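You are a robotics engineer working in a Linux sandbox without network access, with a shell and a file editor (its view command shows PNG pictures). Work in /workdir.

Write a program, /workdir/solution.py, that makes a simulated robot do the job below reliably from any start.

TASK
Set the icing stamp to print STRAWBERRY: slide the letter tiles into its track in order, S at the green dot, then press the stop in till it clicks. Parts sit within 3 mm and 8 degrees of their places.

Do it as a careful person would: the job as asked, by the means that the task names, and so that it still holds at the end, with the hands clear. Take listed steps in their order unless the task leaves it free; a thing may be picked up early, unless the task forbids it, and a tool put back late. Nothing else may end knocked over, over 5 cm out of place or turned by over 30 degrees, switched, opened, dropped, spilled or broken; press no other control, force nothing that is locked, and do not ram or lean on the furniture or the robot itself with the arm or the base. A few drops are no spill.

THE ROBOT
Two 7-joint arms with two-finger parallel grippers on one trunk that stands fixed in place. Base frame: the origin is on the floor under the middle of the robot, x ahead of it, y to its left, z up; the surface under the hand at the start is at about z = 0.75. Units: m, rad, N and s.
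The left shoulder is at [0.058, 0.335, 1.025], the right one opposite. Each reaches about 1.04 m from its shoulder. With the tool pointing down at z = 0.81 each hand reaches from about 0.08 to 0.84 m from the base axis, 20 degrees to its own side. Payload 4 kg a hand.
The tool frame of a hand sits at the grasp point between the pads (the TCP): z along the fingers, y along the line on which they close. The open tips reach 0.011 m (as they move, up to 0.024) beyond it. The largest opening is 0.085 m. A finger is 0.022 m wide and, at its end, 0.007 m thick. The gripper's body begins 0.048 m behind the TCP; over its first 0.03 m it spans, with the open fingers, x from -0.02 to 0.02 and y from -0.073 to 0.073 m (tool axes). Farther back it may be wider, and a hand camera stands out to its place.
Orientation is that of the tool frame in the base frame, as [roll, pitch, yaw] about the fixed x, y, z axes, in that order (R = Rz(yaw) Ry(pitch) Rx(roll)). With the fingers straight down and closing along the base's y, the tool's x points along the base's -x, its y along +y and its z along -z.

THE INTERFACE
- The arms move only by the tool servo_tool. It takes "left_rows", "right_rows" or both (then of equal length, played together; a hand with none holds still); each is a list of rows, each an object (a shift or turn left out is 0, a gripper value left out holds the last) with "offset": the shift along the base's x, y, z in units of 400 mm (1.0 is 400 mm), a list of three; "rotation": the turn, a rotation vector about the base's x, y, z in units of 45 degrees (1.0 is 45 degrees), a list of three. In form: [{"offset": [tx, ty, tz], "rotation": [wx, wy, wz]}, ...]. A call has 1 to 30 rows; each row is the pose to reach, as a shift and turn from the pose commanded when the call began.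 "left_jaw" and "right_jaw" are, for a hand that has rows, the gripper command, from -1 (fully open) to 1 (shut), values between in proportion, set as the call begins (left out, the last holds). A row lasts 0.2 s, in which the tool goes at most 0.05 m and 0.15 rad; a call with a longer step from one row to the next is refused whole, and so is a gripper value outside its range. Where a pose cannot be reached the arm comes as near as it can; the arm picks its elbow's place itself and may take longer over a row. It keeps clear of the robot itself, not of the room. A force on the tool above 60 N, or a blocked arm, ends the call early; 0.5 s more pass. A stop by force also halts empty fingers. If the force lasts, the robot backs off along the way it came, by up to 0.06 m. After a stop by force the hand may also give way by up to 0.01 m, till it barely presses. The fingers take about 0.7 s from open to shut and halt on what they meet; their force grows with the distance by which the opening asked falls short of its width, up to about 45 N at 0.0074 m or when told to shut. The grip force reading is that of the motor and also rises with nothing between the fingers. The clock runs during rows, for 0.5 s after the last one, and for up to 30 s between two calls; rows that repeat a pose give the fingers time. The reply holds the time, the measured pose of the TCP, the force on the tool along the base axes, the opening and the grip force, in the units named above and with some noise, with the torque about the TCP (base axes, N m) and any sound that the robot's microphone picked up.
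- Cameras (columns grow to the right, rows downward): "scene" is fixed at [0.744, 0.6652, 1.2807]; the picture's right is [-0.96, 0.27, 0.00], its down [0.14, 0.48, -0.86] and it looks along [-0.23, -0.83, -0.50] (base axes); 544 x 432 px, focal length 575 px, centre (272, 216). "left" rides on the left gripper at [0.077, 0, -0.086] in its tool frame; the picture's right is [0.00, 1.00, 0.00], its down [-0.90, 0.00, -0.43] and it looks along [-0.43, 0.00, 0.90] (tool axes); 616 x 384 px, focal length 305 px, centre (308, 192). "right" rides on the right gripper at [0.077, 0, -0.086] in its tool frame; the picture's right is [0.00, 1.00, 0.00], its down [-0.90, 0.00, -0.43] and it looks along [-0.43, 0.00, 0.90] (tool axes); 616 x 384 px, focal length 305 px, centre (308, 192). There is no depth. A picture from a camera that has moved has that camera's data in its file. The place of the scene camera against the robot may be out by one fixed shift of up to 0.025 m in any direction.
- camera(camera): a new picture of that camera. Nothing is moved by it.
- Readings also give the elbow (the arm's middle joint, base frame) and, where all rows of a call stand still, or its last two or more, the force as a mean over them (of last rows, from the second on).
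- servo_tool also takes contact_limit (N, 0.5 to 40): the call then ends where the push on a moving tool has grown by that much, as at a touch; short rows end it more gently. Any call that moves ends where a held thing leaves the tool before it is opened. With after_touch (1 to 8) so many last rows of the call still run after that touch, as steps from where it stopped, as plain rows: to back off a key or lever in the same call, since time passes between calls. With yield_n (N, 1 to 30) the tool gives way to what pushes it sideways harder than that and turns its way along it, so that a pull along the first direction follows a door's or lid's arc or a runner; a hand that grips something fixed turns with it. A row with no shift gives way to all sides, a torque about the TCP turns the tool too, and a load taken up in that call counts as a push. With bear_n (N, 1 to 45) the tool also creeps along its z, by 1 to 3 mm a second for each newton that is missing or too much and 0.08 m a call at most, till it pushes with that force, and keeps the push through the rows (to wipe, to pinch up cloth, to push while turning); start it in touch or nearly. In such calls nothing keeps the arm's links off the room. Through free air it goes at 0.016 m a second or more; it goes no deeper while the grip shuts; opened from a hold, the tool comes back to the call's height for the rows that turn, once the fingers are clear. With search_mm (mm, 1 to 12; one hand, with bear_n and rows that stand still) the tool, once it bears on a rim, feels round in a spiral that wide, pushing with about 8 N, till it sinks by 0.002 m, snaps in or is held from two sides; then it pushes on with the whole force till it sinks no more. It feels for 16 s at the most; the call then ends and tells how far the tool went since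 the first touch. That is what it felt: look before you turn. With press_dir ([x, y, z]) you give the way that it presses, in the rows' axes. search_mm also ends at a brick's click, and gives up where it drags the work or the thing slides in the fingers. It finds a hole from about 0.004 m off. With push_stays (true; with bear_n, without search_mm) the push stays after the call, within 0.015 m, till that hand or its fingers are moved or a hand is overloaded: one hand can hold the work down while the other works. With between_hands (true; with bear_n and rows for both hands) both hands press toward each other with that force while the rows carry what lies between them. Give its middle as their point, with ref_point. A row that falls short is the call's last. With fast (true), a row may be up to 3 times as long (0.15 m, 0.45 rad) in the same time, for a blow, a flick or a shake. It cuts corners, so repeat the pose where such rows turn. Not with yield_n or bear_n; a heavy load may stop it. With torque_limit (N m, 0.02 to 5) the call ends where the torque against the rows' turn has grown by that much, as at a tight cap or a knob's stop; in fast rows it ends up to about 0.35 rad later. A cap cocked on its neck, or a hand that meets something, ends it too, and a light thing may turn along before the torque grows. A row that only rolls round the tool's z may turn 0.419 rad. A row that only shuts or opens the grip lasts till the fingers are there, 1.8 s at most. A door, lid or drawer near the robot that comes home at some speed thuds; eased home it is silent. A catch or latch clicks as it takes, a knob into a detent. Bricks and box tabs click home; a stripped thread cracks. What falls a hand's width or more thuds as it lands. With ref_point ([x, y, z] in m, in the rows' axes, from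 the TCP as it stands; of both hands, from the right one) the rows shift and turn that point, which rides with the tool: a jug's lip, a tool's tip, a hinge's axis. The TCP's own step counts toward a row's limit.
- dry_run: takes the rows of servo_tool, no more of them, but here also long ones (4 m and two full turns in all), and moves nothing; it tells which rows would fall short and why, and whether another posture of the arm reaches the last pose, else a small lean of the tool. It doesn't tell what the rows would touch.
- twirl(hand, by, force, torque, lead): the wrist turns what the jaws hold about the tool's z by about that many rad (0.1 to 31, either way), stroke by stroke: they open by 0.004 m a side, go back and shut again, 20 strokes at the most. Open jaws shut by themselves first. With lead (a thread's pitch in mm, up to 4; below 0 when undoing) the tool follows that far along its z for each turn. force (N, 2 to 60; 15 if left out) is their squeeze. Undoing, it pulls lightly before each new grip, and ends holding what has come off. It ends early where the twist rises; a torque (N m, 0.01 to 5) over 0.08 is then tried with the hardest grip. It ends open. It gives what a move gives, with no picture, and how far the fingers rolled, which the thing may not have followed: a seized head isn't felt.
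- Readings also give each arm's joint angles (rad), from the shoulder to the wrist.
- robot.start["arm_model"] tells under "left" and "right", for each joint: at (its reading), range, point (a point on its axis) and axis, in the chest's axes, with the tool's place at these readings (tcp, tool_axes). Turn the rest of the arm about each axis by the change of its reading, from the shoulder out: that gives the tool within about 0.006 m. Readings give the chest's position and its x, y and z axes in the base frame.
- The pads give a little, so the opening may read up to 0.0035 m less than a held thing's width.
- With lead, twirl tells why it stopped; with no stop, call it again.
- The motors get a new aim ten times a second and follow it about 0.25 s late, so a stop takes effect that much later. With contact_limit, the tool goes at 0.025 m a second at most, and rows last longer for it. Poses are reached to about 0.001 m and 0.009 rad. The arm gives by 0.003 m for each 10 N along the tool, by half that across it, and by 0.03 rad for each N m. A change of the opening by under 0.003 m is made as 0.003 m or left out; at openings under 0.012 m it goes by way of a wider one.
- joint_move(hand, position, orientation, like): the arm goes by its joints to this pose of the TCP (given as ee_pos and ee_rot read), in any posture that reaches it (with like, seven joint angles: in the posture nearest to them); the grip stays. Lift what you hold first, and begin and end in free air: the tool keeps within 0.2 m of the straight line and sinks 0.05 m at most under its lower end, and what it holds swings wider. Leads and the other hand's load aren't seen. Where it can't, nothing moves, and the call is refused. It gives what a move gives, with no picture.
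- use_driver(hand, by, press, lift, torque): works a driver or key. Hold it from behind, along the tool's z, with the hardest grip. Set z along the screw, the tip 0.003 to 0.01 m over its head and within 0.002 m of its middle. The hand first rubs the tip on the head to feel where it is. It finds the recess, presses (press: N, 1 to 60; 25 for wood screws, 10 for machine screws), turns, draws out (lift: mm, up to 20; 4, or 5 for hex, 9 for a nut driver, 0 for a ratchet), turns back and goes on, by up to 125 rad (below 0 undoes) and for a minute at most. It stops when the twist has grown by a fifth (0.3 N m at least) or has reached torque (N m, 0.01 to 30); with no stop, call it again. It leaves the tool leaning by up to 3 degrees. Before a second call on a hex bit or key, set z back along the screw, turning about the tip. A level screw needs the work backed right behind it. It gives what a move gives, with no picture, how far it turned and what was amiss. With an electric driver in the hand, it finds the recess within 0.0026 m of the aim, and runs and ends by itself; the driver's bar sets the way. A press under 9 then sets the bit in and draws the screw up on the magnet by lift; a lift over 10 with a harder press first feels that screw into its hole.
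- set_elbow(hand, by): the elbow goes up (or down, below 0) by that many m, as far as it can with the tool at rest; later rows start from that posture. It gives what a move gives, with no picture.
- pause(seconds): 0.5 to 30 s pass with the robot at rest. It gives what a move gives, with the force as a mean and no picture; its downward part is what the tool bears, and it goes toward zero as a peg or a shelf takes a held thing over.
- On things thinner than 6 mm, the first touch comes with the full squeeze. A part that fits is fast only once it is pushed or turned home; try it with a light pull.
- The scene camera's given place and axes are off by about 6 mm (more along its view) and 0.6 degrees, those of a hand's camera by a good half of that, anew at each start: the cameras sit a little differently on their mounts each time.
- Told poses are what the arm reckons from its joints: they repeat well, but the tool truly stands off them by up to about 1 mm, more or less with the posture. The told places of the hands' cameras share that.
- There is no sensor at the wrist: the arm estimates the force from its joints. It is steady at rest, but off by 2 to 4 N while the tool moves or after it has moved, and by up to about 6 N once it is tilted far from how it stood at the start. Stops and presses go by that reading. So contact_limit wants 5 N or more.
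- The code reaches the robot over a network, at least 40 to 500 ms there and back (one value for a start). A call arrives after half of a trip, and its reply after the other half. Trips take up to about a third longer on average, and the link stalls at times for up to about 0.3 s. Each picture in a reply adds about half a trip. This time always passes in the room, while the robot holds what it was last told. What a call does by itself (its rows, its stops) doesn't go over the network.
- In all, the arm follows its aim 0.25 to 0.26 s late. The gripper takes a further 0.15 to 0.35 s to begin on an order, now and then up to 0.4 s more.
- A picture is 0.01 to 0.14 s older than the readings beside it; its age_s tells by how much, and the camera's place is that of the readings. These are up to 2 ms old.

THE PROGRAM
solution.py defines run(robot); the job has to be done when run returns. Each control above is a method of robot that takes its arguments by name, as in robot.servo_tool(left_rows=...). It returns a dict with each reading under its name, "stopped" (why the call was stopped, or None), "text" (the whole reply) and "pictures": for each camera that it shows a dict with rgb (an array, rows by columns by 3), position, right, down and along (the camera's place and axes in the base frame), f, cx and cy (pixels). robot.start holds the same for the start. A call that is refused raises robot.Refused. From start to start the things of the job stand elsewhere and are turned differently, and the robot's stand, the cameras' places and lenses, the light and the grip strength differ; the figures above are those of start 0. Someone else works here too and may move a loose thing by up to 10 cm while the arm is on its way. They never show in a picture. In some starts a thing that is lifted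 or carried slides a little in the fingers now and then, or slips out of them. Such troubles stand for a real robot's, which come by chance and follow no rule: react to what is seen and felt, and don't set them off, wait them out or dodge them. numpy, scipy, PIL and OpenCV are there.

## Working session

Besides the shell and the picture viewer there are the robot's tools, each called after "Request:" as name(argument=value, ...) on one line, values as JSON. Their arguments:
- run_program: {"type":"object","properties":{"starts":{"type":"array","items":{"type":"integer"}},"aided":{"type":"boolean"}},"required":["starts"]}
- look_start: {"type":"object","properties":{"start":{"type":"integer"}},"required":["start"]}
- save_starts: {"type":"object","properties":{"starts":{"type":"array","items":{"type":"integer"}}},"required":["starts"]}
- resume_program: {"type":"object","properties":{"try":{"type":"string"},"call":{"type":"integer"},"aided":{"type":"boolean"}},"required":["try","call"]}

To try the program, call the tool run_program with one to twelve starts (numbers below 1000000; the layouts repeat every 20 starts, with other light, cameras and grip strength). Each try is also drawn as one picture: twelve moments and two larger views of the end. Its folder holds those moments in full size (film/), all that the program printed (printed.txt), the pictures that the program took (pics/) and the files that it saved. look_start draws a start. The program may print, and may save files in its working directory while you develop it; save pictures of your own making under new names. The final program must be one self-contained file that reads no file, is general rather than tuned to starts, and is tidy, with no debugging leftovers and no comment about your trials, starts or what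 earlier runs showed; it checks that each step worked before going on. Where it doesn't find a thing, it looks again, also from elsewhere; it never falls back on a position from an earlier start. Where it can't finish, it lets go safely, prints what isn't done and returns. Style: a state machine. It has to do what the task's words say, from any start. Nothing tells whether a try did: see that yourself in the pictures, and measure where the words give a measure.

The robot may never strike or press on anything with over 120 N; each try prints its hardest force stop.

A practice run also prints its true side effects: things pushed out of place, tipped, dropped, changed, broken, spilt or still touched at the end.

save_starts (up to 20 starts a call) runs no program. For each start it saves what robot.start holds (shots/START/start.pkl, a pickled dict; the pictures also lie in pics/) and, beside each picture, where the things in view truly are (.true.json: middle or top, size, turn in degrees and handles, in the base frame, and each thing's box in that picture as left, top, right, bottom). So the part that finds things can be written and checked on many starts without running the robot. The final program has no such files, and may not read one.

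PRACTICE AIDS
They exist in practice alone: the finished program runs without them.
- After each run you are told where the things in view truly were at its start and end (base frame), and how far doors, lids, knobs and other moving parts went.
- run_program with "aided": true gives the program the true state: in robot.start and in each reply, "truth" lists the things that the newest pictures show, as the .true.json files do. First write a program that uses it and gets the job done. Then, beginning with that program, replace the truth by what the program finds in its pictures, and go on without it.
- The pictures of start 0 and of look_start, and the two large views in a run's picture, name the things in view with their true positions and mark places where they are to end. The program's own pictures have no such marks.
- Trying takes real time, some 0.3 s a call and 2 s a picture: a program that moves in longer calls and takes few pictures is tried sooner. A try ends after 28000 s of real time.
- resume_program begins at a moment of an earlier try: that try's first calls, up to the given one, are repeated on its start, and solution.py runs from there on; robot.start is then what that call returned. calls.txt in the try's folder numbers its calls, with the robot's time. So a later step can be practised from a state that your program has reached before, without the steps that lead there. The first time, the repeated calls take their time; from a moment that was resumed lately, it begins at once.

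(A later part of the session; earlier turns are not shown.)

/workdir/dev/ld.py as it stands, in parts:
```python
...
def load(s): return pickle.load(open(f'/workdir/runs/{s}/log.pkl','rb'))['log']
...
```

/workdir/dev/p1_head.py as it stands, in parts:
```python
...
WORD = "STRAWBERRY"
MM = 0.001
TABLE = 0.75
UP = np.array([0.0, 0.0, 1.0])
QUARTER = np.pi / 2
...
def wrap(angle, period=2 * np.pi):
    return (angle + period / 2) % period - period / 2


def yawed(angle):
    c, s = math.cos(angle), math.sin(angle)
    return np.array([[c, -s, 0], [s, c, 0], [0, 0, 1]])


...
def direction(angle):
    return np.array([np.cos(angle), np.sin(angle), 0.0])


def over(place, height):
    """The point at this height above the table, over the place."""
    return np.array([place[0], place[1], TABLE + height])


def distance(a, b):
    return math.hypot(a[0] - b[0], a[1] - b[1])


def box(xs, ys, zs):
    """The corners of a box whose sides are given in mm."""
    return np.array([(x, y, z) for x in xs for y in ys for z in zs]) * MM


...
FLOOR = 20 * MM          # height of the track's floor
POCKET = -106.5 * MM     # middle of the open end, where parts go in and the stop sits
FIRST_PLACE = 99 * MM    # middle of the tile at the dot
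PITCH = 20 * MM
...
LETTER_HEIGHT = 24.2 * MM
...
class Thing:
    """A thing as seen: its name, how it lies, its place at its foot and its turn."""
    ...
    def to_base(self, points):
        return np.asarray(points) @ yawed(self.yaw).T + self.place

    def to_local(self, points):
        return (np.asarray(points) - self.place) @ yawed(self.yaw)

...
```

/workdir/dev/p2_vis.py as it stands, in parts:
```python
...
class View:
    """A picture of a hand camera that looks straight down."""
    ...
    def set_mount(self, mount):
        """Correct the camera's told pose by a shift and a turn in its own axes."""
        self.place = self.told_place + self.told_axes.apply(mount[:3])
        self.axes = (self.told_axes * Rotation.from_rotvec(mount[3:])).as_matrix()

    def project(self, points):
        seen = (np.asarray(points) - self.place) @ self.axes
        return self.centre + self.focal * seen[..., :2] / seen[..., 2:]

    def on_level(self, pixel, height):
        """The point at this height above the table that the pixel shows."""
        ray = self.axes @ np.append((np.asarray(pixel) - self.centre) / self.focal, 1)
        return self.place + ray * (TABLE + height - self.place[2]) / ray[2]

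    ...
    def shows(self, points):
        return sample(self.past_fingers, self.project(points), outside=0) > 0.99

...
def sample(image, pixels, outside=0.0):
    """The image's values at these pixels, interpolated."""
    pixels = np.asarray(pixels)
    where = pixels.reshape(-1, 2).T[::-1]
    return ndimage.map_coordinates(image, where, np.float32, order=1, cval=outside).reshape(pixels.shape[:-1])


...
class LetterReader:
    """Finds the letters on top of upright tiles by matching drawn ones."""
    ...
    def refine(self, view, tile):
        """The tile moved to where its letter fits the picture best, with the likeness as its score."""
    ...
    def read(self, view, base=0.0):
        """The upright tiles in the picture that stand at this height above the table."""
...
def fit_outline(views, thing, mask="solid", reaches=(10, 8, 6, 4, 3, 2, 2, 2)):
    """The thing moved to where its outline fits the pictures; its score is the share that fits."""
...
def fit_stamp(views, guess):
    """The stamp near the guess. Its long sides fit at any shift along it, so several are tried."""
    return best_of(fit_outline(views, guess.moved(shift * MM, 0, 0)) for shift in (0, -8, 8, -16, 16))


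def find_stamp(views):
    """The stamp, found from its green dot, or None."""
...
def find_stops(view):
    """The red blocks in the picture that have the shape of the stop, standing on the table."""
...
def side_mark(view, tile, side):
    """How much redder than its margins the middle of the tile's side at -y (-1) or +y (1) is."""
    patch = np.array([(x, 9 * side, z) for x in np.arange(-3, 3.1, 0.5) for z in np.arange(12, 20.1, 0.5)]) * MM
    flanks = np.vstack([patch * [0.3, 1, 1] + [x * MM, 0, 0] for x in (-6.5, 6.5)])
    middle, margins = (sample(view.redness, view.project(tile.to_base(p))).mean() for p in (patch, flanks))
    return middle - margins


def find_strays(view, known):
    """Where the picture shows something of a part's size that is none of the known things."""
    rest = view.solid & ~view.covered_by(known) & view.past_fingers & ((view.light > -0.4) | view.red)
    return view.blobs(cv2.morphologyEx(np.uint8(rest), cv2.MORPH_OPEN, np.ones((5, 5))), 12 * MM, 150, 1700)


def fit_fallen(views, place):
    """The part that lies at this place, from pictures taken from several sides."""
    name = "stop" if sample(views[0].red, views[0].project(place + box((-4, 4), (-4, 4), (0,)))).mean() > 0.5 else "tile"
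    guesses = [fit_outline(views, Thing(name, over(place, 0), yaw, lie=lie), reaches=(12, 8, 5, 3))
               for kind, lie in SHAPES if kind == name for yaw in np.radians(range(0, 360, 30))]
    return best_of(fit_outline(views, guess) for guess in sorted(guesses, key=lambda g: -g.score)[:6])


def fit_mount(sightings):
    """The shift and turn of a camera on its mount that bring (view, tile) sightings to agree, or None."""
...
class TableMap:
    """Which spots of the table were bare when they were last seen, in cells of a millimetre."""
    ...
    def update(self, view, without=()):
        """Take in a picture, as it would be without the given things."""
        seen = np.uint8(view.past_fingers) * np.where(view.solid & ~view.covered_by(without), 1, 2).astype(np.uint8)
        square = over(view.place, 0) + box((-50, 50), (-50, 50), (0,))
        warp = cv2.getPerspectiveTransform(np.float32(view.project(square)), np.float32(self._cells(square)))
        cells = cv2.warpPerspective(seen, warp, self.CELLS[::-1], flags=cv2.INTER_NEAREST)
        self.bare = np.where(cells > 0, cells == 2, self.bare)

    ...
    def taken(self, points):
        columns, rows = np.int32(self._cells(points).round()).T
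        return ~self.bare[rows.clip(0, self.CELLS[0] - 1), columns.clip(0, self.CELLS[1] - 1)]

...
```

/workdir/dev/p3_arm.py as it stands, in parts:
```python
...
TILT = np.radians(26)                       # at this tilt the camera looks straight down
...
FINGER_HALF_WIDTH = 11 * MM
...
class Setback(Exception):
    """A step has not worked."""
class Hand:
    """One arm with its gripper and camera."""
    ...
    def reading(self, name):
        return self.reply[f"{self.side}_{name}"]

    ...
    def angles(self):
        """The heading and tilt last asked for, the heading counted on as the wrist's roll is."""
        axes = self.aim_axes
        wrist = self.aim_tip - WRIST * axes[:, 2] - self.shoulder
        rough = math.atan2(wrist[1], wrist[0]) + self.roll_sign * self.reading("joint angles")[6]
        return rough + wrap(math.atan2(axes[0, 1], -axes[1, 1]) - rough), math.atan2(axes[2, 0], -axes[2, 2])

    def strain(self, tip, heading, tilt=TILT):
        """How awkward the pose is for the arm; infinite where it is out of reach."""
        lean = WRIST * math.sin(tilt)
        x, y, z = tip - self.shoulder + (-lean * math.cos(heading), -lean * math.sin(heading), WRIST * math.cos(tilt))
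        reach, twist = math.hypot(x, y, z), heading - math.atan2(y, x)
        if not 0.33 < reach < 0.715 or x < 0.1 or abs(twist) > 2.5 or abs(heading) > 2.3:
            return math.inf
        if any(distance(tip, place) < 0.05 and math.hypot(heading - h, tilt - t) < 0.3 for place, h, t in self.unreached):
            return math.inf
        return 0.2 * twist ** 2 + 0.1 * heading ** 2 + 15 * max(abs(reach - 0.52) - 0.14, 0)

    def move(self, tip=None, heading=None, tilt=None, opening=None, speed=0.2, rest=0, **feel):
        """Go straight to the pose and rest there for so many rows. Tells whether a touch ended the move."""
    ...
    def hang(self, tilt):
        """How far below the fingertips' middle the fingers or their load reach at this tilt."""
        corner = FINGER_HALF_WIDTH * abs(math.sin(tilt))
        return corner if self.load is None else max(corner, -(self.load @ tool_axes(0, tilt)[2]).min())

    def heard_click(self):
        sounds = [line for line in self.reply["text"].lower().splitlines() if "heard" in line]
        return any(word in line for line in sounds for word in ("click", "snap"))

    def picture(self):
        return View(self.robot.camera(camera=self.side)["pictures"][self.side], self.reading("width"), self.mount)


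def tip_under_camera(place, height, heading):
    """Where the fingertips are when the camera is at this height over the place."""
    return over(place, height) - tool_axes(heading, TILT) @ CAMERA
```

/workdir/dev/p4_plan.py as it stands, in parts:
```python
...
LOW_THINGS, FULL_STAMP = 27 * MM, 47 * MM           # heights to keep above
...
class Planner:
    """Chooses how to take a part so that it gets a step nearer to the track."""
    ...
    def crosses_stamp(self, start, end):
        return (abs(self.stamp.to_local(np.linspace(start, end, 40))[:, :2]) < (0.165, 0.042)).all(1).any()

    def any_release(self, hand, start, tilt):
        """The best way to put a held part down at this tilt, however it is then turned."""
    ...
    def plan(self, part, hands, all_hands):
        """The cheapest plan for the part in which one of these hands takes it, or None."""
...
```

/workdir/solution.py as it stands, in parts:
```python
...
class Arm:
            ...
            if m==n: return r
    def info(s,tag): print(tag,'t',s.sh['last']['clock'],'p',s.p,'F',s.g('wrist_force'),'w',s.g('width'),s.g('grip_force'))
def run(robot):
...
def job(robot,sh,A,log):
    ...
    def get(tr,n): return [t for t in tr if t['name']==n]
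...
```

```bash
cd /workdir && cat > dev/p5_job.py <<'E'

# ---------------------------------------------------------------- the job

CLOSE, HIGH = 0.19, 0.28  # camera heights for a close look and for an overview
OVERVIEW = [(0.59, 0.18), (0.74, 0.2), (0.74, -0.1), (0.59, -0.14), (0.44, -0.14), (0.44, 0.16)]
FARTHER = [(x, y) for y in (0.4, 0.03, -0.33) for x in (0.3, 0.45, 0.6, 0.75)]
SETBACKS_ALLOWED = 12     # for each part


class Job:
    """The state machine. Each state is a method that returns the next one, or None at the end."""

    def __init__(self, robot):
        self.refused = robot.Refused
        self.hands = [Hand(robot, "left"), Hand(robot, "right")]
        self.hand = None       # the hand at work; the other one is parked
        self.reader, self.table = LetterReader(), TableMap()
        self.planner = None
        self.parts = []        # the loose parts that are known
        self.part = None       # the part in work
        self.plan = None
        self.looked_with = set()
        self.oriented = None   # the S, where it was last known which way round it stands
        self.last_seen = None  # where to begin a search
        self.count = 0         # tiles in the track
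        self.setbacks = 0
        self.clicked = False

    def run(self):
        state = self.survey
        while state:
            try:
                state = state()
            except (Setback, self.refused) as setback:
                print(f"Setback with {self.wanted}: {setback}")
                self.setbacks += 1
                state = self.recover if self.setbacks <= SETBACKS_ALLOWED else self.give_up

    @property
    def stamp(self):
        return self.planner.stamp

    @property
    def wanted(self):
        return WORD[self.count] if self.count < len(WORD) else "stop"

    # ---- moving and looking

    def use(self, hand):
        """Make this the hand at work."""
        if hand is not self.hand:
            self.park(next(other for other in self.hands if other is not hand))
            self.hand = hand

    @staticmethod
    def park(hand):
        if hand.aim_tip[2] < TABLE + 0.14:
            hand.move(over(hand.aim_tip, 0.15))
        hand.move([0.42, 0.5 * hand.outward, TABLE + 0.25], 0, TILT)

    def travel(self, tip, heading, tilt=TILT, opening=None):
        """Take the hand at work to the pose, on a way that clears the parts and the stamp."""
        hand, speed = self.hand, 0.2 if self.hand.load is None else 0.12
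        over_stamp = hand.load is None or self.planner.crosses_stamp(hand.aim_tip, tip)
        level = TABLE + (FULL_STAMP + 5 * MM if over_stamp else LOW_THINGS + 10 * MM)
        level += max(hand.hang(t) for t in np.linspace(hand.angles()[1], tilt, 5))
        if hand.aim_tip[2] < level - 3 * MM:
            hand.move([*hand.aim_tip[:2], level], speed=speed / 2)
        hand.move([*tip[:2], max(tip[2], level)], heading, tilt, opening, speed)
        if tip[2] < level - MM:
            hand.move(tip, speed=speed / 2)

    def look(self, place, height, heading=0.0, opening=None):
        """A picture from over the place, at about this heading, or None if the hand can't get there."""
        headings = heading + np.radians([0] + [side * turn for turn in range(15, 150, 15) for side in (1, -1)])
        for heading in headings:
            tip = tip_under_camera(place, height, heading)
            if self.hand.strain(tip, heading) < math.inf:
                self.travel(tip, heading, opening=opening)
                return self.hand.picture()
        return None

    def look_aslant(self, place, bearing):
        """A picture of the place from that side of it, or None if the hand can't get there."""
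        camera = place + 0.1 * direction(bearing)
        headings = [wrap(bearing + np.radians(turn)) for turn in (105, 130, -105, -130)]
        heading = min(headings, key=lambda h: self.hand.strain(tip_under_camera(camera, CLOSE, h), h))
        view = self.look(camera, CLOSE, heading)
        return view if view and view.shows(place + box((-14, 14), (-14, 14), (0, 25))).all() else None

    def look_from_any_hand(self, place, height):
        for hand in sorted(self.hands, key=lambda hand: hand is not self.hand):
            if any(hand.strain(tip_under_camera(place, height, h), h) < math.inf for h in (0, -0.52, 0.52, -1.05, 1.05)):
                self.use(hand)
                return self.look(place, height, opening=0.02 if hand.load is None else None)
        return None

    def loose_tiles(self, view):
        """The upright tiles in the picture, but for those in the track."""
        tiles = self.reader.read(view)
        at_track_level = [view.on_level(view.project(over(tile.place, LETTER_HEIGHT)), FLOOR + LETTER_HEIGHT)
                          for tile in tiles]
        return [tile for tile, point in zip(tiles, at_track_level)
                if (abs(self.stamp.to_local(point)[:2]) > (0.127, 0.018)).any()]

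    def observe(self, view):
        """Bring the map and the list of parts up to date with a picture; gives the parts in it."""
        self.table.update(view)
        seen = self.loose_tiles(view) + find_stops(view)
        for part in list(self.parts):
            middle = over(part.place, 12 * MM)
            gone = view.shows(middle) and sample(view.solid, view.project(middle)) < 0.5
            if gone or any(distance(part.place, other.place) < 15 * MM for other in seen):
                self.parts.remove(part)
        self.parts += seen
        return seen

    def locate_stamp(self, places):
        """Look from these places till the stamp is found; gives the pictures taken."""
        views = []
        for place in places:
            if view := self.look_from_any_hand(place, HIGH):
                views.append(view)
                if stamp := find_stamp(views):
                    self.planner = Planner(self.table, stamp, self.hands)
                    return views
        raise Setback("the stamp is not to be seen")

    def look_at_pocket(self):
        """A picture of the track's open end, from which the stamp's place is taken anew."""
        self.use(self.planner.hand)
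        for _ in range(3):
            heading = self.planner.heading
            self.travel(self.stamp.to_base([POCKET, 0, 63 * MM]) - 45 * MM * direction(heading), heading)
            view = self.hand.picture()
            stamp = fit_stamp([view], self.stamp)
            inner, outer = (sample(view.solid, view.project(stamp.to_base(box((x,), range(-15, 16, 3), (16,))))).mean()
                            for x in (-124, -130))
            if stamp.score < 0.6 or inner < 0.8 or outer > 0.7:
                middle = self.stamp.place[:2]
                self.locate_stamp([middle - (0.06, 0), middle - (0.15, 0), middle + (0.02, 0), *OVERVIEW])
                raise Setback("the stamp was not where it had been")
            settled = distance(stamp.to_base([POCKET, 0, 0]), self.stamp.to_base([POCKET, 0, 0])) < 8 * MM
            self.planner.stamp = stamp
            if settled:
                self.observe(view)
                return view
        raise Setback("the stamp's place is not clear")

    def row(self, view):
        """The tiles in the track, from the dot's end on, with their places and turns in the stamp's frame."""
        tiles = [Thing(tile.name, self.stamp.to_local(tile.place),
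                       wrap(tile.yaw - self.stamp.yaw, np.pi if tile.name == "S" else 2 * np.pi))
                 for tile in self.reader.read(view, FLOOR)]
        return sorted((tile for tile in tiles if abs(tile.place[1]) < 8 * MM and abs(tile.place[0]) < 0.12),
                      key=lambda tile: -tile.place[0])

    def at_stamp(self, x, height, ahead):
        """The point over the track's middle line at this x and height, shifted along the hand's heading."""
        return self.stamp.to_base([x, 0, height]) + ahead * direction(self.planner.heading)

    # ---- states: finding things

    def survey(self):
        """Look over the table, find the stamp and set both cameras right on their mounts."""
        self.use(self.hands[0])
        views = [view for place in OVERVIEW if (view := self.look(place, HIGH, opening=0.02))]
        if stamp := find_stamp(views):
            self.planner = Planner(self.table, stamp, self.hands)
        else:
            self.locate_stamp(FARTHER + OVERVIEW)
        sightings = [(view, tile) for view in views for tile in self.loose_tiles(view)]
        tiles = [tile for _, tile in sightings]
        self.calibrate(self.hands[0], tiles, sightings)
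        self.calibrate(self.hands[1], tiles, [])
        for view in views:
            view.set_mount(self.hands[0].mount)
            self.observe(view)
        return self.read_track

    def calibrate(self, hand, tiles, sightings):
        """Find how the camera sits on the hand, from the same letters seen at several headings."""
        stands = [(-1.1, 0.21), (-0.3, HIGH), (0.3, CLOSE), (1.1, 0.21)]

        def drawback(tile):
            strains = [hand.strain(tip_under_camera(tile.place - 0.05 * direction(h), z, h), h) for h, z in stands]
            return np.minimum(strains, 3).sum() - 0.2 * sum(distance(tile.place, t.place) < 0.07 for t in tiles)

        self.use(hand)
        for tile in sorted(tiles, key=drawback)[:12:3]:
            for heading, height in stands:
                if view := self.look(tile.place - 0.05 * direction(heading), height, heading, opening=0.02):
                    sightings += [(view, seen) for seen in self.loose_tiles(view)]
            if (mount := fit_mount(sightings)) is not None:
                hand.mount = mount
                return
        print(f"Too few letters were seen to set the {hand.side} camera right; its told pose is used.")

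    def read_track(self):
        """See how much of the word is in the track already."""
        letters = "".join(tile.name for tile in self.row(self.look_at_stamp()))
        if not WORD.startswith(letters):
            raise Setback(f"the track reads {letters}")
        self.count = len(letters)
        return self.choose

    def look_at_stamp(self):
        """A picture of the whole stamp."""
        self.look_at_pocket()
        heading = self.planner.heading
        view = self.look(self.at_stamp(-10 * MM, 0, -30 * MM), 0.22, heading) or self.hand.picture()
        stamp = fit_stamp([view], self.stamp)
        if stamp.score > 0.6:
            self.planner.stamp = stamp
        return view

    def choose(self):
        """Settle on the part to take next, or search if one is missing."""
        name = self.wanted
        parts = [part for part in self.parts if part.name == name]
        if len(parts) < max(WORD[self.count:].count(name), 1):
            parts = [part for part in self.parts if part.name == "tile" and name != "stop"]
        if not parts:
            return self.search
        plans = [(plan, part) for part in parts if (plan := self.planner.plan(part, self.hands, self.hands))]
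        if not plans:
            self.parts = [part for part in self.parts if part not in parts]
            raise Setback("it is out of reach")
        self.plan, self.part = min(plans, key=lambda pair: pair[0].cost)
        self.last_seen, self.looked_with = self.part.place, set()
        return self.inspect

    def search(self):
        """Look for the wanted part round where it was last, then all over the table."""
        near = [] if self.last_seen is None else [self.last_seen[:2] + shift for shift in (
            (-0.07, 0), (-0.2, 0), (0.04, 0.1), (0.04, -0.1))]
        needed, examined = max(WORD[self.count:].count(self.wanted), 1), []
        for place in near + OVERVIEW + FARTHER:
            view = self.look_from_any_hand(place, HIGH)
            if view is None:
                continue
            self.observe(view)
            for stray in find_strays(view, self.parts + [self.stamp]):
                if sum(part.name == self.wanted for part in self.parts) >= needed:
                    break
                whole = view.shows(stray + box((-25, 25), (-25, 25), (0,))).all()
                if whole and all(distance(stray, other) > 15 * MM for other in examined):
                    examined.append(stray)
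                    if (part := self.examine(stray)) and (part.name == "stop") == (self.wanted == "stop"):
                        return self.choose
            if sum(part.name == self.wanted for part in self.parts) >= needed:
                return self.choose
        self.setbacks += SETBACKS_ALLOWED // 2
        raise Setback("it is not to be seen")

    def examine(self, place):
        """Find out from several sides what lies at the place; gives it if it is a fallen part."""
        top = self.look_from_any_hand(place - (0.025, 0, 0), CLOSE)
        if top is None:
            return None
        self.observe(top)
        place = min(find_strays(top, self.parts + [self.stamp]), key=lambda p: distance(p, place), default=None)
        if place is None or distance(place, top.place) > 0.06:
            return None
        views = [top] + [view for bearing in (-90, 180, 90) if (view := self.look_aslant(place, np.radians(bearing)))]
        part = fit_fallen(views, place)
        if part.score < 0.5 or part.name == "tile" and part.lie == "upright":
            return None
        self.parts.append(part)
        return part

    # ---- states: taking a part

    def inspect(self):
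        """Look at the part from close above, and plan the grip from that."""
        grip, old = self.plan.grip, self.part
        self.use(grip.hand)
        self.looked_with.add(grip.hand)
        view = self.look(old.place - 25 * MM * direction(grip.heading), CLOSE, grip.heading, grip.opening)
        seen = self.observe(view) if view else []
        if old in self.parts:
            self.parts.remove(old)
            if view and old.lie != "upright" and (part := fit_outline([view], old)).score > 0.5:
                seen.append(part)
                self.parts.append(part)
        self.part = next((p for p in seen if p.name == old.name and distance(p.place, old.place) < 15 * MM), None)
        if self.part is None:
            raise Setback("it is no longer where it was")
        self.table.update(view, without=[self.part])
        looked_aside = self.part.name == "S" and self.orient(self.part)
        self.plan = self.planner.plan(self.part, self.hands, self.hands)
        if self.plan and self.plan.grip.hand is not self.hand and self.plan.grip.hand in self.looked_with:
            self.plan = self.planner.plan(self.part, [self.hand], self.hands)
        if self.plan is None:
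            raise Setback("it is out of reach")
        return self.grip if self.plan.grip.hand is self.hand and not looked_aside else self.inspect

    def orient(self, tile):
        """Tell which way round the S stands by the small letter on its front. Tells whether that took looks."""
        known = self.oriented
        if known and distance(known.place, tile.place) < 6 * MM and abs(wrap(tile.yaw - known.yaw, np.pi)) < 0.3:
            tile.yaw = known.yaw + wrap(tile.yaw - known.yaw, np.pi)
            return False
        marks = {-1: 0.0, 1: 0.0}
        for aside, side in ((a, s) for a in (0, 0.5, -0.5) for s in (-1, 1)):
            if view := self.look_aslant(tile.place, tile.yaw + side * QUARTER + aside):
                seen = self.reader.refine(view, tile)
                if seen.score < 0.6:
                    self.observe(view)
                    raise Setback("it is no longer where it was")
                marks[side] = max(marks[side], side_mark(view, seen, side))
            if side == 1 and abs(marks[1] - marks[-1]) > 0.01:
                break
        tile.yaw += np.pi * (marks[1] > marks[-1])
        self.oriented = tile
        return True

    def grip(self):
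        """Take the part, and check by the opening that it is held."""
        grip, hand, part = self.plan.grip, self.hand, self.part
        self.travel(over(grip.tip, LOW_THINGS + 15 * MM if not self.planner.crosses_stamp(grip.tip, grip.tip)
                         else FULL_STAMP + 10 * MM), grip.heading, grip.tilt, grip.opening)
        hand.move(grip.tip, speed=0.025, contact_limit=8)
        if hand.tip[2] > grip.tip[2] + 4 * MM:
            raise Setback("the fingers met something on the way down")
        hand.move(opening=0, rest=3, contact_limit=30)
        if not 14 * MM < hand.reading("width") < 38 * MM:
            hand.release(grip.opening + 5 * MM)
            raise Setback("the fingers did not close on it")
        self.parts.remove(part)
        hand.load = (part.to_base(np.vstack(part.solids)) - hand.tip) @ hand.axes
        self.ahead = (hand.tip - part.place) @ direction(grip.heading)
        self.above = hand.tip[2] - part.place[2]
        if self.plan.release:
            return self.put_down
        return self.insert_stop if part.name == "stop" else self.insert_tile

    def put_down(self):
        """Set the held part on a free spot of the table."""
        hand, release, grip, part = self.hand, self.plan.release, self.plan.grip, self.part
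        for _ in range(4):
            if release is None:
                break
            view = self.look(release.tip - 30 * MM * direction(release.heading), CLOSE, release.heading)
            if view:
                self.observe(view)
            if not self.table.taken(release.tip + box(*[range(-24, 25, 6)] * 2, (0,))).any():
                break
            release = self.planner.any_release(hand, release.tip, release.tilt)
        if release is None:
            raise Setback("there is no free spot to put it down")
        tip = over(release.tip, max(hand.hang(release.tilt), FINGER_HALF_WIDTH + 2 * MM))
        self.travel(tip + 12 * MM * UP, release.heading, release.tilt)
        hand.move(tip + 0.3 * MM * UP, speed=0.02, contact_limit=6)
        self.last_seen = hand.tip
        hand.release(hand.reading("width") + 14 * MM)
        hand.move(hand.aim_tip + 40 * MM * UP, speed=0.08)
        if release.tilt == grip.tilt:
            turn = release.heading - grip.heading
            place = over(tip + yawed(turn) @ (part.place - grip.tip), 0)
            self.parts.append(Thing(part.name, place, part.yaw + turn, lie=part.lie))
            self.oriented = self.parts[-1] if part.name == "S" else self.oriented
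        return self.choose

    # ---- states: at the stamp

    def insert_tile(self):
        """Lower the held tile into the open end of the track and slide it under the rails."""
        hand = self.hand
        view = self.look_at_pocket()
        heading = self.planner.heading
        expected = Thing(self.part.name, hand.tip - self.ahead * direction(heading) - self.above * UP, self.stamp.yaw)
        held = self.reader.refine(view, expected)
        shift = (expected.place - held.place) @ direction(heading)
        self.debug('held', held.score, expected.to_local(held.place) / MM, np.degrees(held.yaw - expected.yaw))
        if held.score < 0.6 or abs(shift) > 4 * MM or abs(held.yaw - expected.yaw) > 0.12:
            raise Setback("it does not sit right in the fingers")
        ahead, height = self.ahead + shift * (abs(shift) > 1.5 * MM), FLOOR + self.above + MM
        start = POCKET - MM
        hand.move(self.at_stamp(start, height + 18 * MM, ahead), heading, speed=0.08)
        hand.move(self.at_stamp(start, height, ahead), speed=0.02, contact_limit=10)
        self.debug('lowered', self.stamp.to_local(hand.tip) / MM, hand.reading('wrist_force'))
        if hand.tip[2] > TABLE + height + 6 * MM:
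            raise Setback("it does not go into the track")
        hand.release(23.5 * MM)
        end = min(-68 * MM, FIRST_PLACE - self.count * PITCH - 15 * MM)
        hand.move(self.at_stamp(start, height, ahead + 2 * MM), speed=0.02, contact_limit=12)
        hand.move(self.at_stamp(end, height, ahead + 2 * MM), speed=0.025, contact_limit=12)
        self.debug('slid', self.stamp.to_local(hand.tip) / MM, hand.reading('wrist_force'))
        hand.move(hand.aim_tip - 1.5 * MM * direction(self.stamp.yaw), contact_limit=12)
        self.last_seen = hand.tip
        return self.check_row

    def check_row(self):
        """See that the newest tile stands right and far enough along the track; push it on if it doesn't."""
        home = FIRST_PLACE - self.count * PITCH
        goal, slack = (home, 1.2 * MM) if self.count >= len(WORD) - 2 else (-70 * MM, 4 * MM)
        for _ in range(5):
            row = self.row(self.look_at_pocket())[-3:]
            self.debug('row', [(t.name, (t.place[:2] / MM).round(1), round(np.degrees(t.yaw))) for t in row])
            if "".join(tile.name for tile in row) != WORD[:self.count + 1][-3:]:
                raise Setback("it is not in the track")
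            if abs(row[-1].yaw) > np.radians(7):
                raise Setback("it stands askew in the track")
            if row[-1].place[0] > goal - slack:
                self.count += 1
                self.setbacks = 0
                return self.choose
            self.push(row[-1].place[0], goal)
        raise Setback("it does not slide along the track")

    def push(self, start, end):
        """Push the tile at this x of the track on to that one, with the shut fingers."""
        hand, behind, height, ahead = self.hand, 20 * MM, 39.5 * MM, 6 * MM
        self.travel(self.at_stamp(start - behind - 4 * MM, 57 * MM, ahead), self.planner.heading, opening=0)
        hand.move(rest=2)
        hand.move(self.at_stamp(start - behind - 4 * MM, height, ahead), speed=0.025, contact_limit=8)
        hand.move(self.at_stamp(end - behind + MM, height, ahead), speed=0.015, contact_limit=10)
        self.debug('pushed', self.stamp.to_local(hand.tip) / MM, hand.reading('wrist_force'))
        hand.move(hand.aim_tip - 4 * MM * direction(self.stamp.yaw), contact_limit=12)

    def insert_stop(self):
        """Hold the stop just over the open end of the track and let it sink in."""
        hand = self.hand
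        self.look_at_pocket()
        height = 31 * MM + self.above
        hand.move(self.at_stamp(POCKET, height + 10 * MM, self.ahead), self.planner.heading, speed=0.06)
        hand.move(self.at_stamp(POCKET, height, self.ahead), speed=0.015, contact_limit=8)
        self.debug('lowered', self.stamp.to_local(hand.tip) / MM, hand.reading('wrist_force'))
        hand.release(31 * MM)
        self.last_seen = hand.tip
        return self.press

    def press(self):
        """Press the stop in, harder and harder, till it clicks."""
        hand = self.hand
        view = self.look_at_pocket()
        stop = fit_outline([view], Thing("stop", self.stamp.to_base([POCKET, 0, FLOOR]), self.stamp.yaw), "red")
        self.debug('stop', stop.score, self.stamp.to_local(stop.place) / MM, np.degrees(stop.yaw - self.stamp.yaw))
        top = self.stamp.to_base(box(range(-114, -98, 3), range(-8, 9, 4), (42,)))
        if np.mean(sample(view.redness, view.project(top)) > 0.04) < 0.8:
            raise Setback("it is not in the track")
        spot = POCKET - 1.5 * MM
        self.travel(self.at_stamp(spot, 62 * MM, 9 * MM), self.planner.heading, opening=0)
        hand.move(rest=2)
        hand.move(self.at_stamp(spot, 46 * MM, 9 * MM), speed=0.015, contact_limit=6)
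        self.debug('touch', self.stamp.to_local(hand.tip) / MM, hand.reading('wrist_force'))
        if hand.tip[2] > TABLE + 51 * MM:
            raise Setback("it has not sunk into the track")
        for force in (20, 30, 38, 45):
            hand.move(rest=12, bear_n=force, press_dir=[0, 0, -1])
            self.debug('press', force, self.stamp.to_local(hand.tip) / MM, hand.reading('wrist_force'), hand.heard_click())
            if hand.heard_click():
                self.clicked = True
                break
        hand.move(hand.aim_tip + 25 * MM * UP, speed=0.06, contact_limit=40)
        if not self.clicked:
            raise Setback("it has not clicked")
        return self.finish

    # ---- states: ending and going on after a setback

    def finish(self):
        """Read the whole row once more and take the hands away."""
        row = self.row(self.look_at_stamp())
        self.debug('row', [(t.name, (t.place[:2] / MM).round(1), round(np.degrees(t.yaw))) for t in row])
        self.park(self.hand)
        print(f"The track reads {''.join(tile.name for tile in row)} from the green dot, and the stop has clicked.")

    def recover(self):
        """Get the hand free, and go on from what is seen."""
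        hand = self.hand
        if self.planner is None:
            return self.survey
        if self.clicked:
            return self.finish
        if hand.load is not None:
            self.plan.release = self.planner.any_release(hand, hand.tip, TILT)
            return self.put_down
        self.last_seen = hand.tip
        return self.choose

    def give_up(self):
        print(f"Not done: the track holds {WORD[:self.count] or 'nothing'}; the rest and the stop are missing.")

    def debug(self, *a):
        pass


def run(robot):
    Job(robot).run()
E
cat > dev/dbg.py <<'E'


import pickle, time, traceback
np.set_printoptions(precision=2, suppress=True, linewidth=200)
LOG = []; TRACE = []
def _t(job): return max(h.reply['clock'] for h in job.hands)
def _dbg(self, *a): TRACE.append(f"{_t(self):6.1f}   " + ' '.join(str(round(x, 2) if isinstance(x, float) else x) for x in a).replace('array', ''))
Job.debug = _dbg
def _picture(self):
    r = self.robot.camera(camera=self.side); r['side'] = self.side; r['state'] = {k: v for k, v in self.reply.items() if k not in ('truth', 'text', 'pictures', 'arm_model')}
    r['tag'] = JOB.statename; r['mount'] = self.mount; r['stamp'] = JOB.planner and (JOB.stamp.place, JOB.stamp.yaw); TRACE.append(f"{_t(JOB):6.1f}   pic {len(LOG)}"); LOG.append(r)
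    return View(r["pictures"][self.side], self.reading("width"), self.mount)
Hand.picture = _picture
def _wrap(name):
    f = getattr(Job, name)
    def g(self):
        self.statename = name; x = ''
        if name == 'grip':
            p = self.plan; x = f"{self.part.name} {self.part.lie} {self.part.place[:2]*1000} yaw {np.degrees(self.part.yaw):.0f} {p.grip.hand.side} h {p.grip.heading:.2f} t {p.grip.tilt:.2f} cost {p.grip.cost:.1f}/{p.cost:.1f}" + (f" -> {p.release.tip[:2]} h {p.release.heading:.2f} c {p.release.cost:.1f}" if p.release else '')
        TRACE.append(f"{_t(self):6.1f} {name} {x}")
        try: return f(self)
        except Setback as e:
            TRACE.append(f"{_t(self):6.1f} SETBACK {e} at {self.hand.tip*1000} " + str(self.planner and self.stamp.to_local(self.hand.tip)*1000) + f" stopped={self.hand.reply['stopped']}"); raise
    setattr(Job, name, g)
for n in [n for n in 'survey read_track choose search inspect grip put_down insert_tile check_row insert_stop press finish recover give_up clear_stamp check_stamp'.split() if hasattr(Job, n)]: _wrap(n)
def run(robot):
    global JOB
    JOB = Job(robot)
    try: (globals().get('scenario') or Job.run)(JOB)
    except Exception: print(traceback.format_exc())
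    finally:
        print('clock', _t(JOB), 'pics', len(LOG))
        TRACE.append(str([h.mount*1000 for h in JOB.hands]))
        open('trace.txt', 'w').write('\n'.join(TRACE)); pickle.dump({'log': LOG}, open('log.pkl', 'wb'))
E
cat > dev/mk.sh <<'E'
#!/bin/bash
# mk.sh [extra files]: debug build;  mk.sh final: final build
cd /workdir
if [ "$1" = final ]; then cat dev/p[1-5]_*.py | python3 -c "
import sys,re
s=sys.stdin.read(); s=re.sub(r'\n    def debug\(self, \*a\):\n        pass\n','',s); s=re.sub(r'\n *self\.debug\(.*','',s); sys.stdout.write(s)" > solution.py
else cat dev/p[1-5]_*.py dev/dbg.py "$@" > solution.py; fi
python3 -c "import ast;ast.parse(open('solution.py').read())"; wc -l solution.py
E
chmod +x dev/mk.sh; dev/mk.sh; python3 -m pyflakes solution.py 2>&1 | head
```

```text
1259 solution.py
python3.13: No module named pyflakes
```

Request:
run_program(starts=[4], aided=true)

```text
start 4: the program ran to its end; ended at 782 s after 550 calls; force stops 0; side effects: none; picture: runs/009_start4/film.png
truly, at the start (base frame, m): icing stamp middle [0.818, 0.076, 0.767], turned -89.0 degrees; letter s tile middle [0.636, 0.142, 0.762], turned 178.0 degrees; letter t tile middle [0.55, 0.165, 0.762], turned -116.0 degrees; letter r tile middle [0.706, 0.087, 0.762], turned 55.0 degrees; letter a tile middle [0.752, 0.223, 0.762], turned -102.0 degrees; letter w tile middle [0.702, -0.025, 0.762], turned -62.0 degrees; letter b tile middle [0.546, 0.216, 0.762], turned 168.0 degrees; letter e tile middle [0.634, 0.067, 0.762], turned -88.0 degrees; letter r tile middle [0.539, 0.073, 0.762], turned -70.0 degrees; letter r tile middle [0.699, 0.167, 0.762], turned -58.0 degrees; letter y tile middle [0.615, 0.015, 0.762], turned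 71.0 degrees; end stop middle [0.575, -0.107, 0.76], turned 39.0 degrees; icing spatula middle [0.859, -0.095, 0.764], turned 2.0 degrees; icing scraper middle [0.658, 0.3, 0.756], turned -82.0 degrees
truly, at the end (base frame, m): icing stamp middle [0.816, 0.075, 0.767], turned -88.0 degrees; letter s tile middle [0.82, -0.023, 0.782], turned -88.0 degrees; letter t tile middle [0.819, -0.004, 0.782], turned -88.0 degrees; letter r tile middle [0.815, 0.136, 0.782], turned -88.0 degrees; letter a tile middle [0.817, 0.036, 0.782], turned -88.0 degrees; letter w tile middle [0.817, 0.056, 0.782], turned -88.0 degrees; letter b tile middle [0.816, 0.076, 0.782], turned -88.0 degrees; letter e tile middle [0.815, 0.096, 0.782], turned -89.0 degrees; letter r tile middle [0.815, 0.116, 0.782], turned -89.0 degrees; letter r tile middle [0.818, 0.016, 0.782], turned -88.0 degrees; letter y tile middle [0.814, 0.156, 0.782], turned -88.0 degrees; end stop middle [0.813, 0.181, 0.781], turned 92.0 degrees; side plate middle [0.7, 0.6, 0.76], turned -90.0 degrees; icing scraper middle [0.658, 0.3, 0.756], turned -82.0 degrees
truly, parts that move: front carrier clip turns from 0 (shut) to 168 (open) degrees: 166 at the start, 166 to 166 on the way, 166 at the end
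Setback with S: the left arm has not reached its pose
Setback with S: the left arm has not reached its pose
Setback with W: the left arm has not reached its pose
Setback with W: the left arm has not reached its pose
Setback with W: the left arm has not reached its pose
Setback with W: the left arm has not reached its pose
Setback with W: the left arm has not reached its pose
Setback with W: the left arm has not reached its pose
Setback with W: the left arm has not reached its pose
Setback with E: the left arm has not reached its pose
Setback with E: the left arm has not reached its pose
Setback with R: the left arm has not reached its pose
Setback with R: the left arm has not reached its pose
Setback with R: the left arm has not reached its pose
Setback with R: the left arm has not reached its pose
Setback with R: the left arm has not reached its pose
Setback with R: the left arm has not reached its pose
Setback with R: it does not go into the track
Setback with stop: the left arm has not reached its pose
Setback with stop: the left arm has not reached its pose
Setback with stop: the left arm has not reached its pose
Setback with stop: the fingers did not close on it
Setback with stop: it is no longer where it was
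Setback with stop: the left arm has not reached its pose
The track reads STRAWBERRY from the green dot, and the stop has clicked.
clock 781.9 pics 102
```

```bash
cd /workdir && wc -l dev/p[1-5]_*.py && grep -vE "pic |choose|recover" runs/009_start4/trace.txt | cut -c1-175 | sed -n 1,75p; echo ...; tail -32 runs/009_start4/trace.txt | cut -c1-220
```

```text
  140 dev/p1_head.py
  317 dev/p2_vis.py
  143 dev/p3_arm.py
  134 dev/p4_plan.py
  491 dev/p5_job.py
 1225 total
   0.0 survey 
  51.0 read_track 
  62.7 inspect 
  71.4 SETBACK the left arm has not reached its pose at [613.03  62.58 807.88] [  10.31 -204.83   57.88] stopped=None
  71.4 inspect 
  80.1 SETBACK the left arm has not reached its pose at [617.29  91.44 808.13] [ -18.5  -200.19   58.13] stopped=None
  80.1 inspect 
  89.5 inspect 
  93.2 grip S upright [636.02 141.5 ] yaw 178 left h -1.61 t 0.45 cost 0.8/0.8
  98.7 insert_tile 
 104.0   held 0.93 [ 1.09 -1.78  0.  ] -0.72
 107.2   lowered [-107.51    3.41   38.28] [0.5, 0.6, 1.9]
 111.7   slid [-68.32   5.78  37.76] [0.0, 1.5, -0.8]
 112.5 check_row 
 115.0   row [('S', ([-69.1,   0. ]), -1)]
 115.0 inspect 
 117.2 grip T upright [549.26 163.06] yaw 245 left h -0.44 t 0.45 cost 0.1/0.1
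 124.2 insert_tile 
 128.3   held 0.93 [ 0.45 -0.06  0.  ] 1.16
 131.2   lowered [-107.65    2.12   37.94] [0.6, -0.5, 1.5]
 136.2   slid [-68.12   3.9   38.84] [-0.3, 1.2, -0.7]
 136.9 check_row 
 138.7   row [('S', ([-34. ,   0.3]), 3), ('T', ([-69.7,   0.2]), 1)]
 138.7 inspect 
 141.1 grip R upright [699.12 165.96] yaw 303 left h 0.57 t 0.45 cost 0.2/0.2
 148.0 insert_tile 
 151.2   held 0.92 [0.54 0.35 0.  ] 1.83
 154.1   lowered [-108.08    2.49   38.98] [-0.8, 0.4, 1.1]
 158.6   slid [-67.85   4.44  39.48] [-0.4, 2.7, -1.1]
 159.4 check_row 
 161.1   row [('S', ([-14.5,   0.3]), 3), ('T', ([-34.3,   0.3]), 3), ('R', ([-69.6,   0.2]), 0)]
 161.1 inspect 
 162.9 grip A upright [751.47 222.45] yaw 258 left h -0.22 t 0.45 cost 0.1/0.1
 169.0 insert_tile 
 171.5   held 0.96 [0.59 0.09 0.  ] 0.29
 174.5   lowered [-107.59    2.27   37.7 ] [0.2, 0.2, 0.6]
 179.2   slid [-68.37   3.8   38.48] [0.3, 1.9, -1.5]
 180.0 check_row 
 181.7   row [('T', ([-14.2,   0.3]), 4), ('R', ([-34. ,   0.4]), 3), ('A', ([-69.6,   0.1]), -1)]
 181.7 inspect 
 183.5 SETBACK the left arm has not reached its pose at [726.58  88.26 811.68] [-13.69 -90.98  61.68] stopped=None
 183.5 inspect 
 186.2 grip W upright [701.75 -26.01] yaw 298 left h -1.07 t 0.45 cost 0.2/3.6 -> [ 0.7  -0.03] h -1.42 c 0.5
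 191.7 put_down 
 201.5 inspect 
 203.7 SETBACK the left arm has not reached its pose at [674.25 -29.58 807.48] [ 103.34 -145.12   57.48] stopped=None
 203.7 inspect 
 205.8 grip W upright [699.37 -25.83] yaw 279 left h -1.41 t 0.45 cost 0.5/3.9 -> [ 0.7 -0. ] h -1.06 c 0.3
 211.2 put_down 
 220.8 inspect 
 222.8 SETBACK the left arm has not reached its pose at [660.43  -5.7  807.91] [  79.25 -158.57   57.91] stopped=None
 222.8 inspect 
 224.2 grip W upright [699.57  -0.14] yaw 300 left h 0.52 t 0.45 cost 0.3/0.3
 226.0 SETBACK the left arm has not reached its pose at [677.74   2.76 806.83] [  71.06 -141.13   56.83] stopped=None
 226.0 inspect 
 227.9 grip W upright [699.58  -0.22] yaw 299 left h -1.06 t 0.45 cost 0.2/3.5 -> [ 0.7 -0. ] h -1.41 c 0.5
 233.2 put_down 
 242.6 inspect 
 245.0 SETBACK the left arm has not reached its pose at [684.31 -10.04 807.85] [  83.96 -134.76   57.85] stopped=None
 245.0 inspect 
 246.1 grip W upright [698.42   0.49] yaw 279 left h 0.16 t 0.45 cost 0.1/0.1
 247.6 SETBACK the left arm has not reached its pose at [677.23   5.47 807.01] [  68.34 -141.6    57.01] stopped=None
 247.6 inspect 
 250.2 grip W upright [699.58   0.37] yaw 279 left h -1.41 t 0.45 cost 0.5/4.3 -> [0.75 0.05] h -1.06 c 0.3
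 255.6 put_down 
 265.2 inspect 
 267.4 grip W upright [748.85  49.51] yaw 300 left h 0.52 t 0.45 cost 0.5/0.5
 268.8 SETBACK the left arm has not reached its pose at [720.56  47.26 807.31] [ 27.22 -97.64  57.31] stopped=None
 268.8 inspect 
 271.1 grip W upright [749.21  49.85] yaw 300 left h -1.05 t 0.45 cost 0.3/3.8 -> [0.75 0.15] h -1.05 c 0.3
 276.4 put_down 
 286.6 inspect 
 289.9 grip W upright [749.53 149.67] yaw 300 left h 0.53 t 0.45 cost 0.2/0.2
 295.4 insert_tile 
 298.5   held 0.94 [0.49 0.33 0.  ] -0.91
...
 705.8 choose 
 705.8 inspect 
 714.8   pic 95
 714.8 grip stop upright [ 574.6  -106.46] yaw 40 right h 0.69 t 0.45 cost 1.1/5.5 -> [ 0.58 -0.1 ] h -0.01 c 1.1
 723.5 SETBACK the fingers did not close on it at [ 576.04 -105.6   768.69] [ 172.43 -245.36   18.69] stopped=None
 723.5 recover 
 723.5 choose 
 723.5 inspect 
 726.3   pic 96
 726.3 SETBACK it is no longer where it was at [ 538.44 -136.49  808.23] [ 202.09 -283.93   58.23] stopped=None
 726.3 recover 
 726.3 choose 
 726.3 inspect 
 740.8   pic 97
 740.8 grip stop upright [ 619.12 -142.81] yaw 38 left h -0.90 t 0.45 cost 0.1/0.1
 747.2 insert_stop 
 752.4   pic 98
 755.7   lowered [-105.92    2.25   48.59] [-1.4, 0.5, 0.6]
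 757.5 press 
 759.2   pic 99
 759.2   stop 0.95 [-105.52    0.15   20.  ] -0.6
 763.9   touch [-108.17    9.43   48.16] [-2.4, 0.1, 3.6]
 767.1   press 20 [-107.7    11.03   47.56] [-7.5, 2.0, 19.4] False
 770.3   press 30 [-107.65   11.91   46.81] [-12.7, 3.9, 30.4] True
 771.8 finish 
 773.6 SETBACK the left arm has not reached its pose at [765.86 181.23 788.02] [-107.04  -46.94   38.02] stopped=None
 773.6 recover 
 773.6 finish 
 775.9   pic 100
 777.3   pic 101
 777.3   row [('S', ([98.9,  0.8]), -1), ('T', ([78.8,  0.2]), 0), ('R', ([58.8,  0.3]), 0), ('A', ([38.8,  0.3]), 0), ('W', ([18.7,  0.1]), 0), ('B', ([-1.4, -0.1]), -1), ('E', ([-21.2,  -0.1]), 0), ('R', ([-41.5,   0.1
[array([ 0.14, -2.95,  1.13, -5.04, -2.97, -3.07]), array([-0.93, -0.6 ,  0.05, -0.07, -0.52, -2.  ])]
```

```bash
cd /workdir && ls runs/009_start4; sed -n 48,66p runs/009_start4/calls.txt | cut -c1-200
```

```text
calls.txt
film
film.png
log.pkl
pics
printed.txt
solution.py
trace.txt
48 78.0 s camera
49 80.1 s servo_tool
50 84.0 s servo_tool
51 84.1 s camera
52 87.1 s servo_tool
53 87.1 s camera
54 89.5 s servo_tool
55 89.6 s camera
56 93.2 s servo_tool
57 93.3 s camera
58 94.3 s servo_tool
59 95.1 s servo_tool
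60 96.7 s servo_tool
61 98.7 s servo_tool
62 100.0 s servo_tool
63 104.0 s servo_tool
64 104.1 s camera
65 105.6 s servo_tool
66 107.2 s servo_tool
```

```bash
cd /workdir && python3 - <<'E'
import pickle,numpy as np
np.set_printoptions(precision=2,suppress=True,linewidth=170)
s=pickle.load(open('shots/4/start.pkl','rb')); print(s['arm_model']['left']['range'])
L=pickle.load(open('runs/009_start4/log.pkl','rb'))['log']
for i,r in enumerate(L[:46]):
    st=r['state']
    if r['side']=='left' and (i<22 or i>32): print(i,r['tag'][:7],st['clock'],np.array(st['left_ee_pos']),np.array(st['left_ee_rot']),np.array(st['left_joint angles']),np.array(st['left_elbow']),np.array(st['right_ee_pos']))
E
```

```text
[[-3.05433, 3.05433], [-2.19911, 2.19911], [-3.05433, 3.05433], [0.03491, 2.53073], [-3.05433, 3.05433], [-2.04204, 2.04204], [-3.05433, 3.05433]]
0 survey 12.6 [0.56 0.18 0.92] [ 3.14 -0.45 -0.  ] [ 0.6   0.4   0.29  1.93  0.11  0.4  -0.45] [0.2  0.24 1.41] [ 0.41 -0.5   1.02]
1 survey 14.3 [0.71 0.2  0.92] [ 3.14 -0.45  0.  ] [ 0.33  0.66  0.15  1.44  0.01  0.6  -0.24] [0.31 0.25 1.36] [ 0.41 -0.5   1.02]
2 survey 16.6 [ 0.71 -0.1   0.92] [-3.14 -0.45  0.  ] [ 0.78  1.02  0.28  0.71  0.04  1.07 -0.69] [0.32 0.08 1.24] [ 0.41 -0.5   1.02]
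3 survey 18.3 [ 0.56 -0.14  0.92] [ 3.14 -0.45 -0.  ] [ 1.08  0.81  0.35  1.17  0.12  0.89 -0.93] [0.21 0.06 1.31] [ 0.41 -0.5   1.02]
4 survey 20.6 [ 0.41 -0.14  0.92] [ 3.14 -0.45  0.  ] [ 1.4   0.65  0.42  1.51  0.2   0.81 -1.2 ] [0.11 0.08 1.36] [ 0.41 -0.5   1.02]
5 survey 23.6 [0.41 0.15 0.92] [ 3.14 -0.46  0.26] [ 1.33  0.27  0.69  2.21  0.43  0.49 -1.31] [0.09 0.22 1.43] [ 0.41 -0.5   1.02]
6 survey 27.2 [0.6  0.14 0.85] [ 3.14 -0.45 -1.1 ] [-0.35  0.85 -0.83  1.68  0.47  0.54  0.54] [0.35 0.44 1.31] [ 0.41 -0.5   1.02]
7 survey 29.3 [0.56 0.09 0.92] [ 3.14 -0.45 -0.3 ] [ 0.38  0.45 -0.15  1.84  0.38  0.43 -0.52] [0.23 0.27 1.4 ] [ 0.41 -0.5   1.02]
8 survey 31.9 [0.55 0.04 0.83] [-3.14 -0.45  0.29] [ 0.94  0.74  0.34  1.68  0.32  0.53 -1.27] [0.23 0.1  1.33] [ 0.41 -0.5   1.02]
9 survey 34.8 [ 0.6  -0.01  0.85] [ 3.14 -0.45  1.1 ] [ 0.94  1.07  0.48  0.89  0.03  1.33 -1.78] [0.28 0.04 1.23] [ 0.41 -0.5   1.02]
14 read_tr 60.4 [0.76 0.18 0.84] [-3.14 -0.46  0.01] [ 3.   -1.    2.39  1.31  1.12  0.78 -0.95] [0.41 0.36 1.25] [ 0.41 -0.5   1.02]
15 read_tr 62.7 [0.76 0.08 0.86] [-3.14 -0.46  0.01] [ 3.06 -1.23  1.87  1.16  1.55  1.23 -1.11] [0.45 0.35 1.17] [ 0.41 -0.5   1.02]
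16 inspect 66.1 [0.64 0.2  0.83] [-3.14 -0.45 -1.59] [ 2.56 -1.48  1.49  1.35  1.17  1.36  0.84] [0.42 0.55 1.07] [ 0.41 -0.5   1.02]
17 inspect 69.0 [0.61 0.25 0.83] [ 3.14 -0.46 -0.29] [ 2.44 -1.18  1.74  1.95  1.66  1.01 -1.04] [0.36 0.57 1.19] [ 0.41 -0.5   1.02]
18 inspect 74.9 [0.64 0.2  0.83] [ 3.14 -0.46 -1.6 ] [ 2.57 -1.53  1.41  1.33  1.23  1.43  0.84] [0.42 0.55 1.05] [ 0.41 -0.5   1.02]
19 inspect 78.0 [0.61 0.25 0.83] [ 3.14 -0.45 -0.3 ] [ 2.43 -1.32  1.59  1.95  1.72  1.2  -1.01] [0.38 0.59 1.14] [ 0.41 -0.5   1.02]
20 inspect 84.0 [0.64 0.2  0.83] [-3.14 -0.46 -1.62] [ 2.58 -1.55  1.37  1.33  1.26  1.46  0.84] [0.42 0.55 1.04] [ 0.41 -0.5   1.02]
21 inspect 87.1 [0.6  0.05 0.83] [-3.14 -0.46 -0.3 ] [ 2.93 -1.33  1.62  1.76  1.79  1.34 -1.31] [0.46 0.4  1.13] [ 0.41 -0.5   1.02]
33 insert_ 171.5 [0.76 0.18 0.83] [ 3.14 -0.46  0.01] [ 2.84 -1.28  1.8   1.32  1.63  1.19 -1.08] [0.45 0.44 1.15] [ 0.41 -0.5   1.02]
34 check_r 181.7 [0.76 0.18 0.83] [ 3.14 -0.46  0.01] [ 2.83 -1.29  1.79  1.32  1.64  1.19 -1.08] [0.45 0.44 1.15] [ 0.41 -0.5   1.02]
35 inspect 186.2 [0.68 0.03 0.83] [ 3.14 -0.46 -1.07] [ 2.89 -1.5   1.46  1.34  1.54  1.24 -0.03] [0.47 0.42 1.06] [ 0.41 -0.5   1.02]
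36 put_dow 194.4 [0.69 0.03 0.83] [ 3.14 -0.45 -1.42] [ 2.94 -1.53  1.4   1.07  1.38  1.36  0.55] [0.47 0.4  1.05] [ 0.41 -0.5   1.02]
37 inspect 205.8 [0.69 0.03 0.83] [ 3.14 -0.46 -1.42] [ 2.94 -1.53  1.4   1.07  1.38  1.35  0.56] [0.47 0.4  1.05] [ 0.41 -0.5   1.02]
38 put_dow 214.0 [0.67 0.05 0.83] [ 3.14 -0.46 -1.06] [ 2.83 -1.49  1.48  1.4   1.52  1.22 -0.03] [0.46 0.45 1.07] [ 0.41 -0.5   1.02]
39 inspect 224.2 [0.66 0.01 0.83] [ 3.14 -0.45 -0.8 ] [ 2.93 -1.42  1.56  1.47  1.63  1.19 -0.49] [0.47 0.41 1.09] [ 0.41 -0.5   1.02]
40 inspect 227.9 [0.67 0.05 0.83] [-3.14 -0.46 -1.05] [ 2.84 -1.47  1.5   1.4   1.51  1.2  -0.05] [0.46 0.44 1.07] [ 0.41 -0.5   1.02]
41 put_dow 236.0 [0.69 0.06 0.83] [ 3.14 -0.46 -1.41] [ 2.88 -1.52  1.42  1.13  1.35  1.33  0.55] [0.47 0.43 1.05] [ 0.41 -0.5   1.02]
42 inspect 246.1 [0.65 0.01 0.83] [-3.14 -0.45 -0.62] [ 2.94 -1.39  1.59  1.54  1.7   1.22 -0.77] [0.47 0.4  1.11] [ 0.41 -0.5   1.02]
43 inspect 250.2 [0.69 0.06 0.83] [ 3.14 -0.45 -1.41] [ 2.89 -1.55  1.37  1.12  1.4   1.38  0.55] [0.47 0.42 1.04] [ 0.41 -0.5   1.02]
44 put_dow 258.6 [0.72 0.1  0.83] [ 3.14 -0.46 -1.06] [ 2.8  -1.53  1.41  1.22  1.5   1.29  0.19] [0.46 0.46 1.05] [ 0.41 -0.5   1.02]
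45 inspect 267.4 [0.7  0.05 0.83] [-3.14 -0.46 -0.28] [ 2.98 -1.41  1.59  1.42  1.8   1.33 -1.02] [0.47 0.38 1.1 ] [ 0.41 -0.5   1.02]
```

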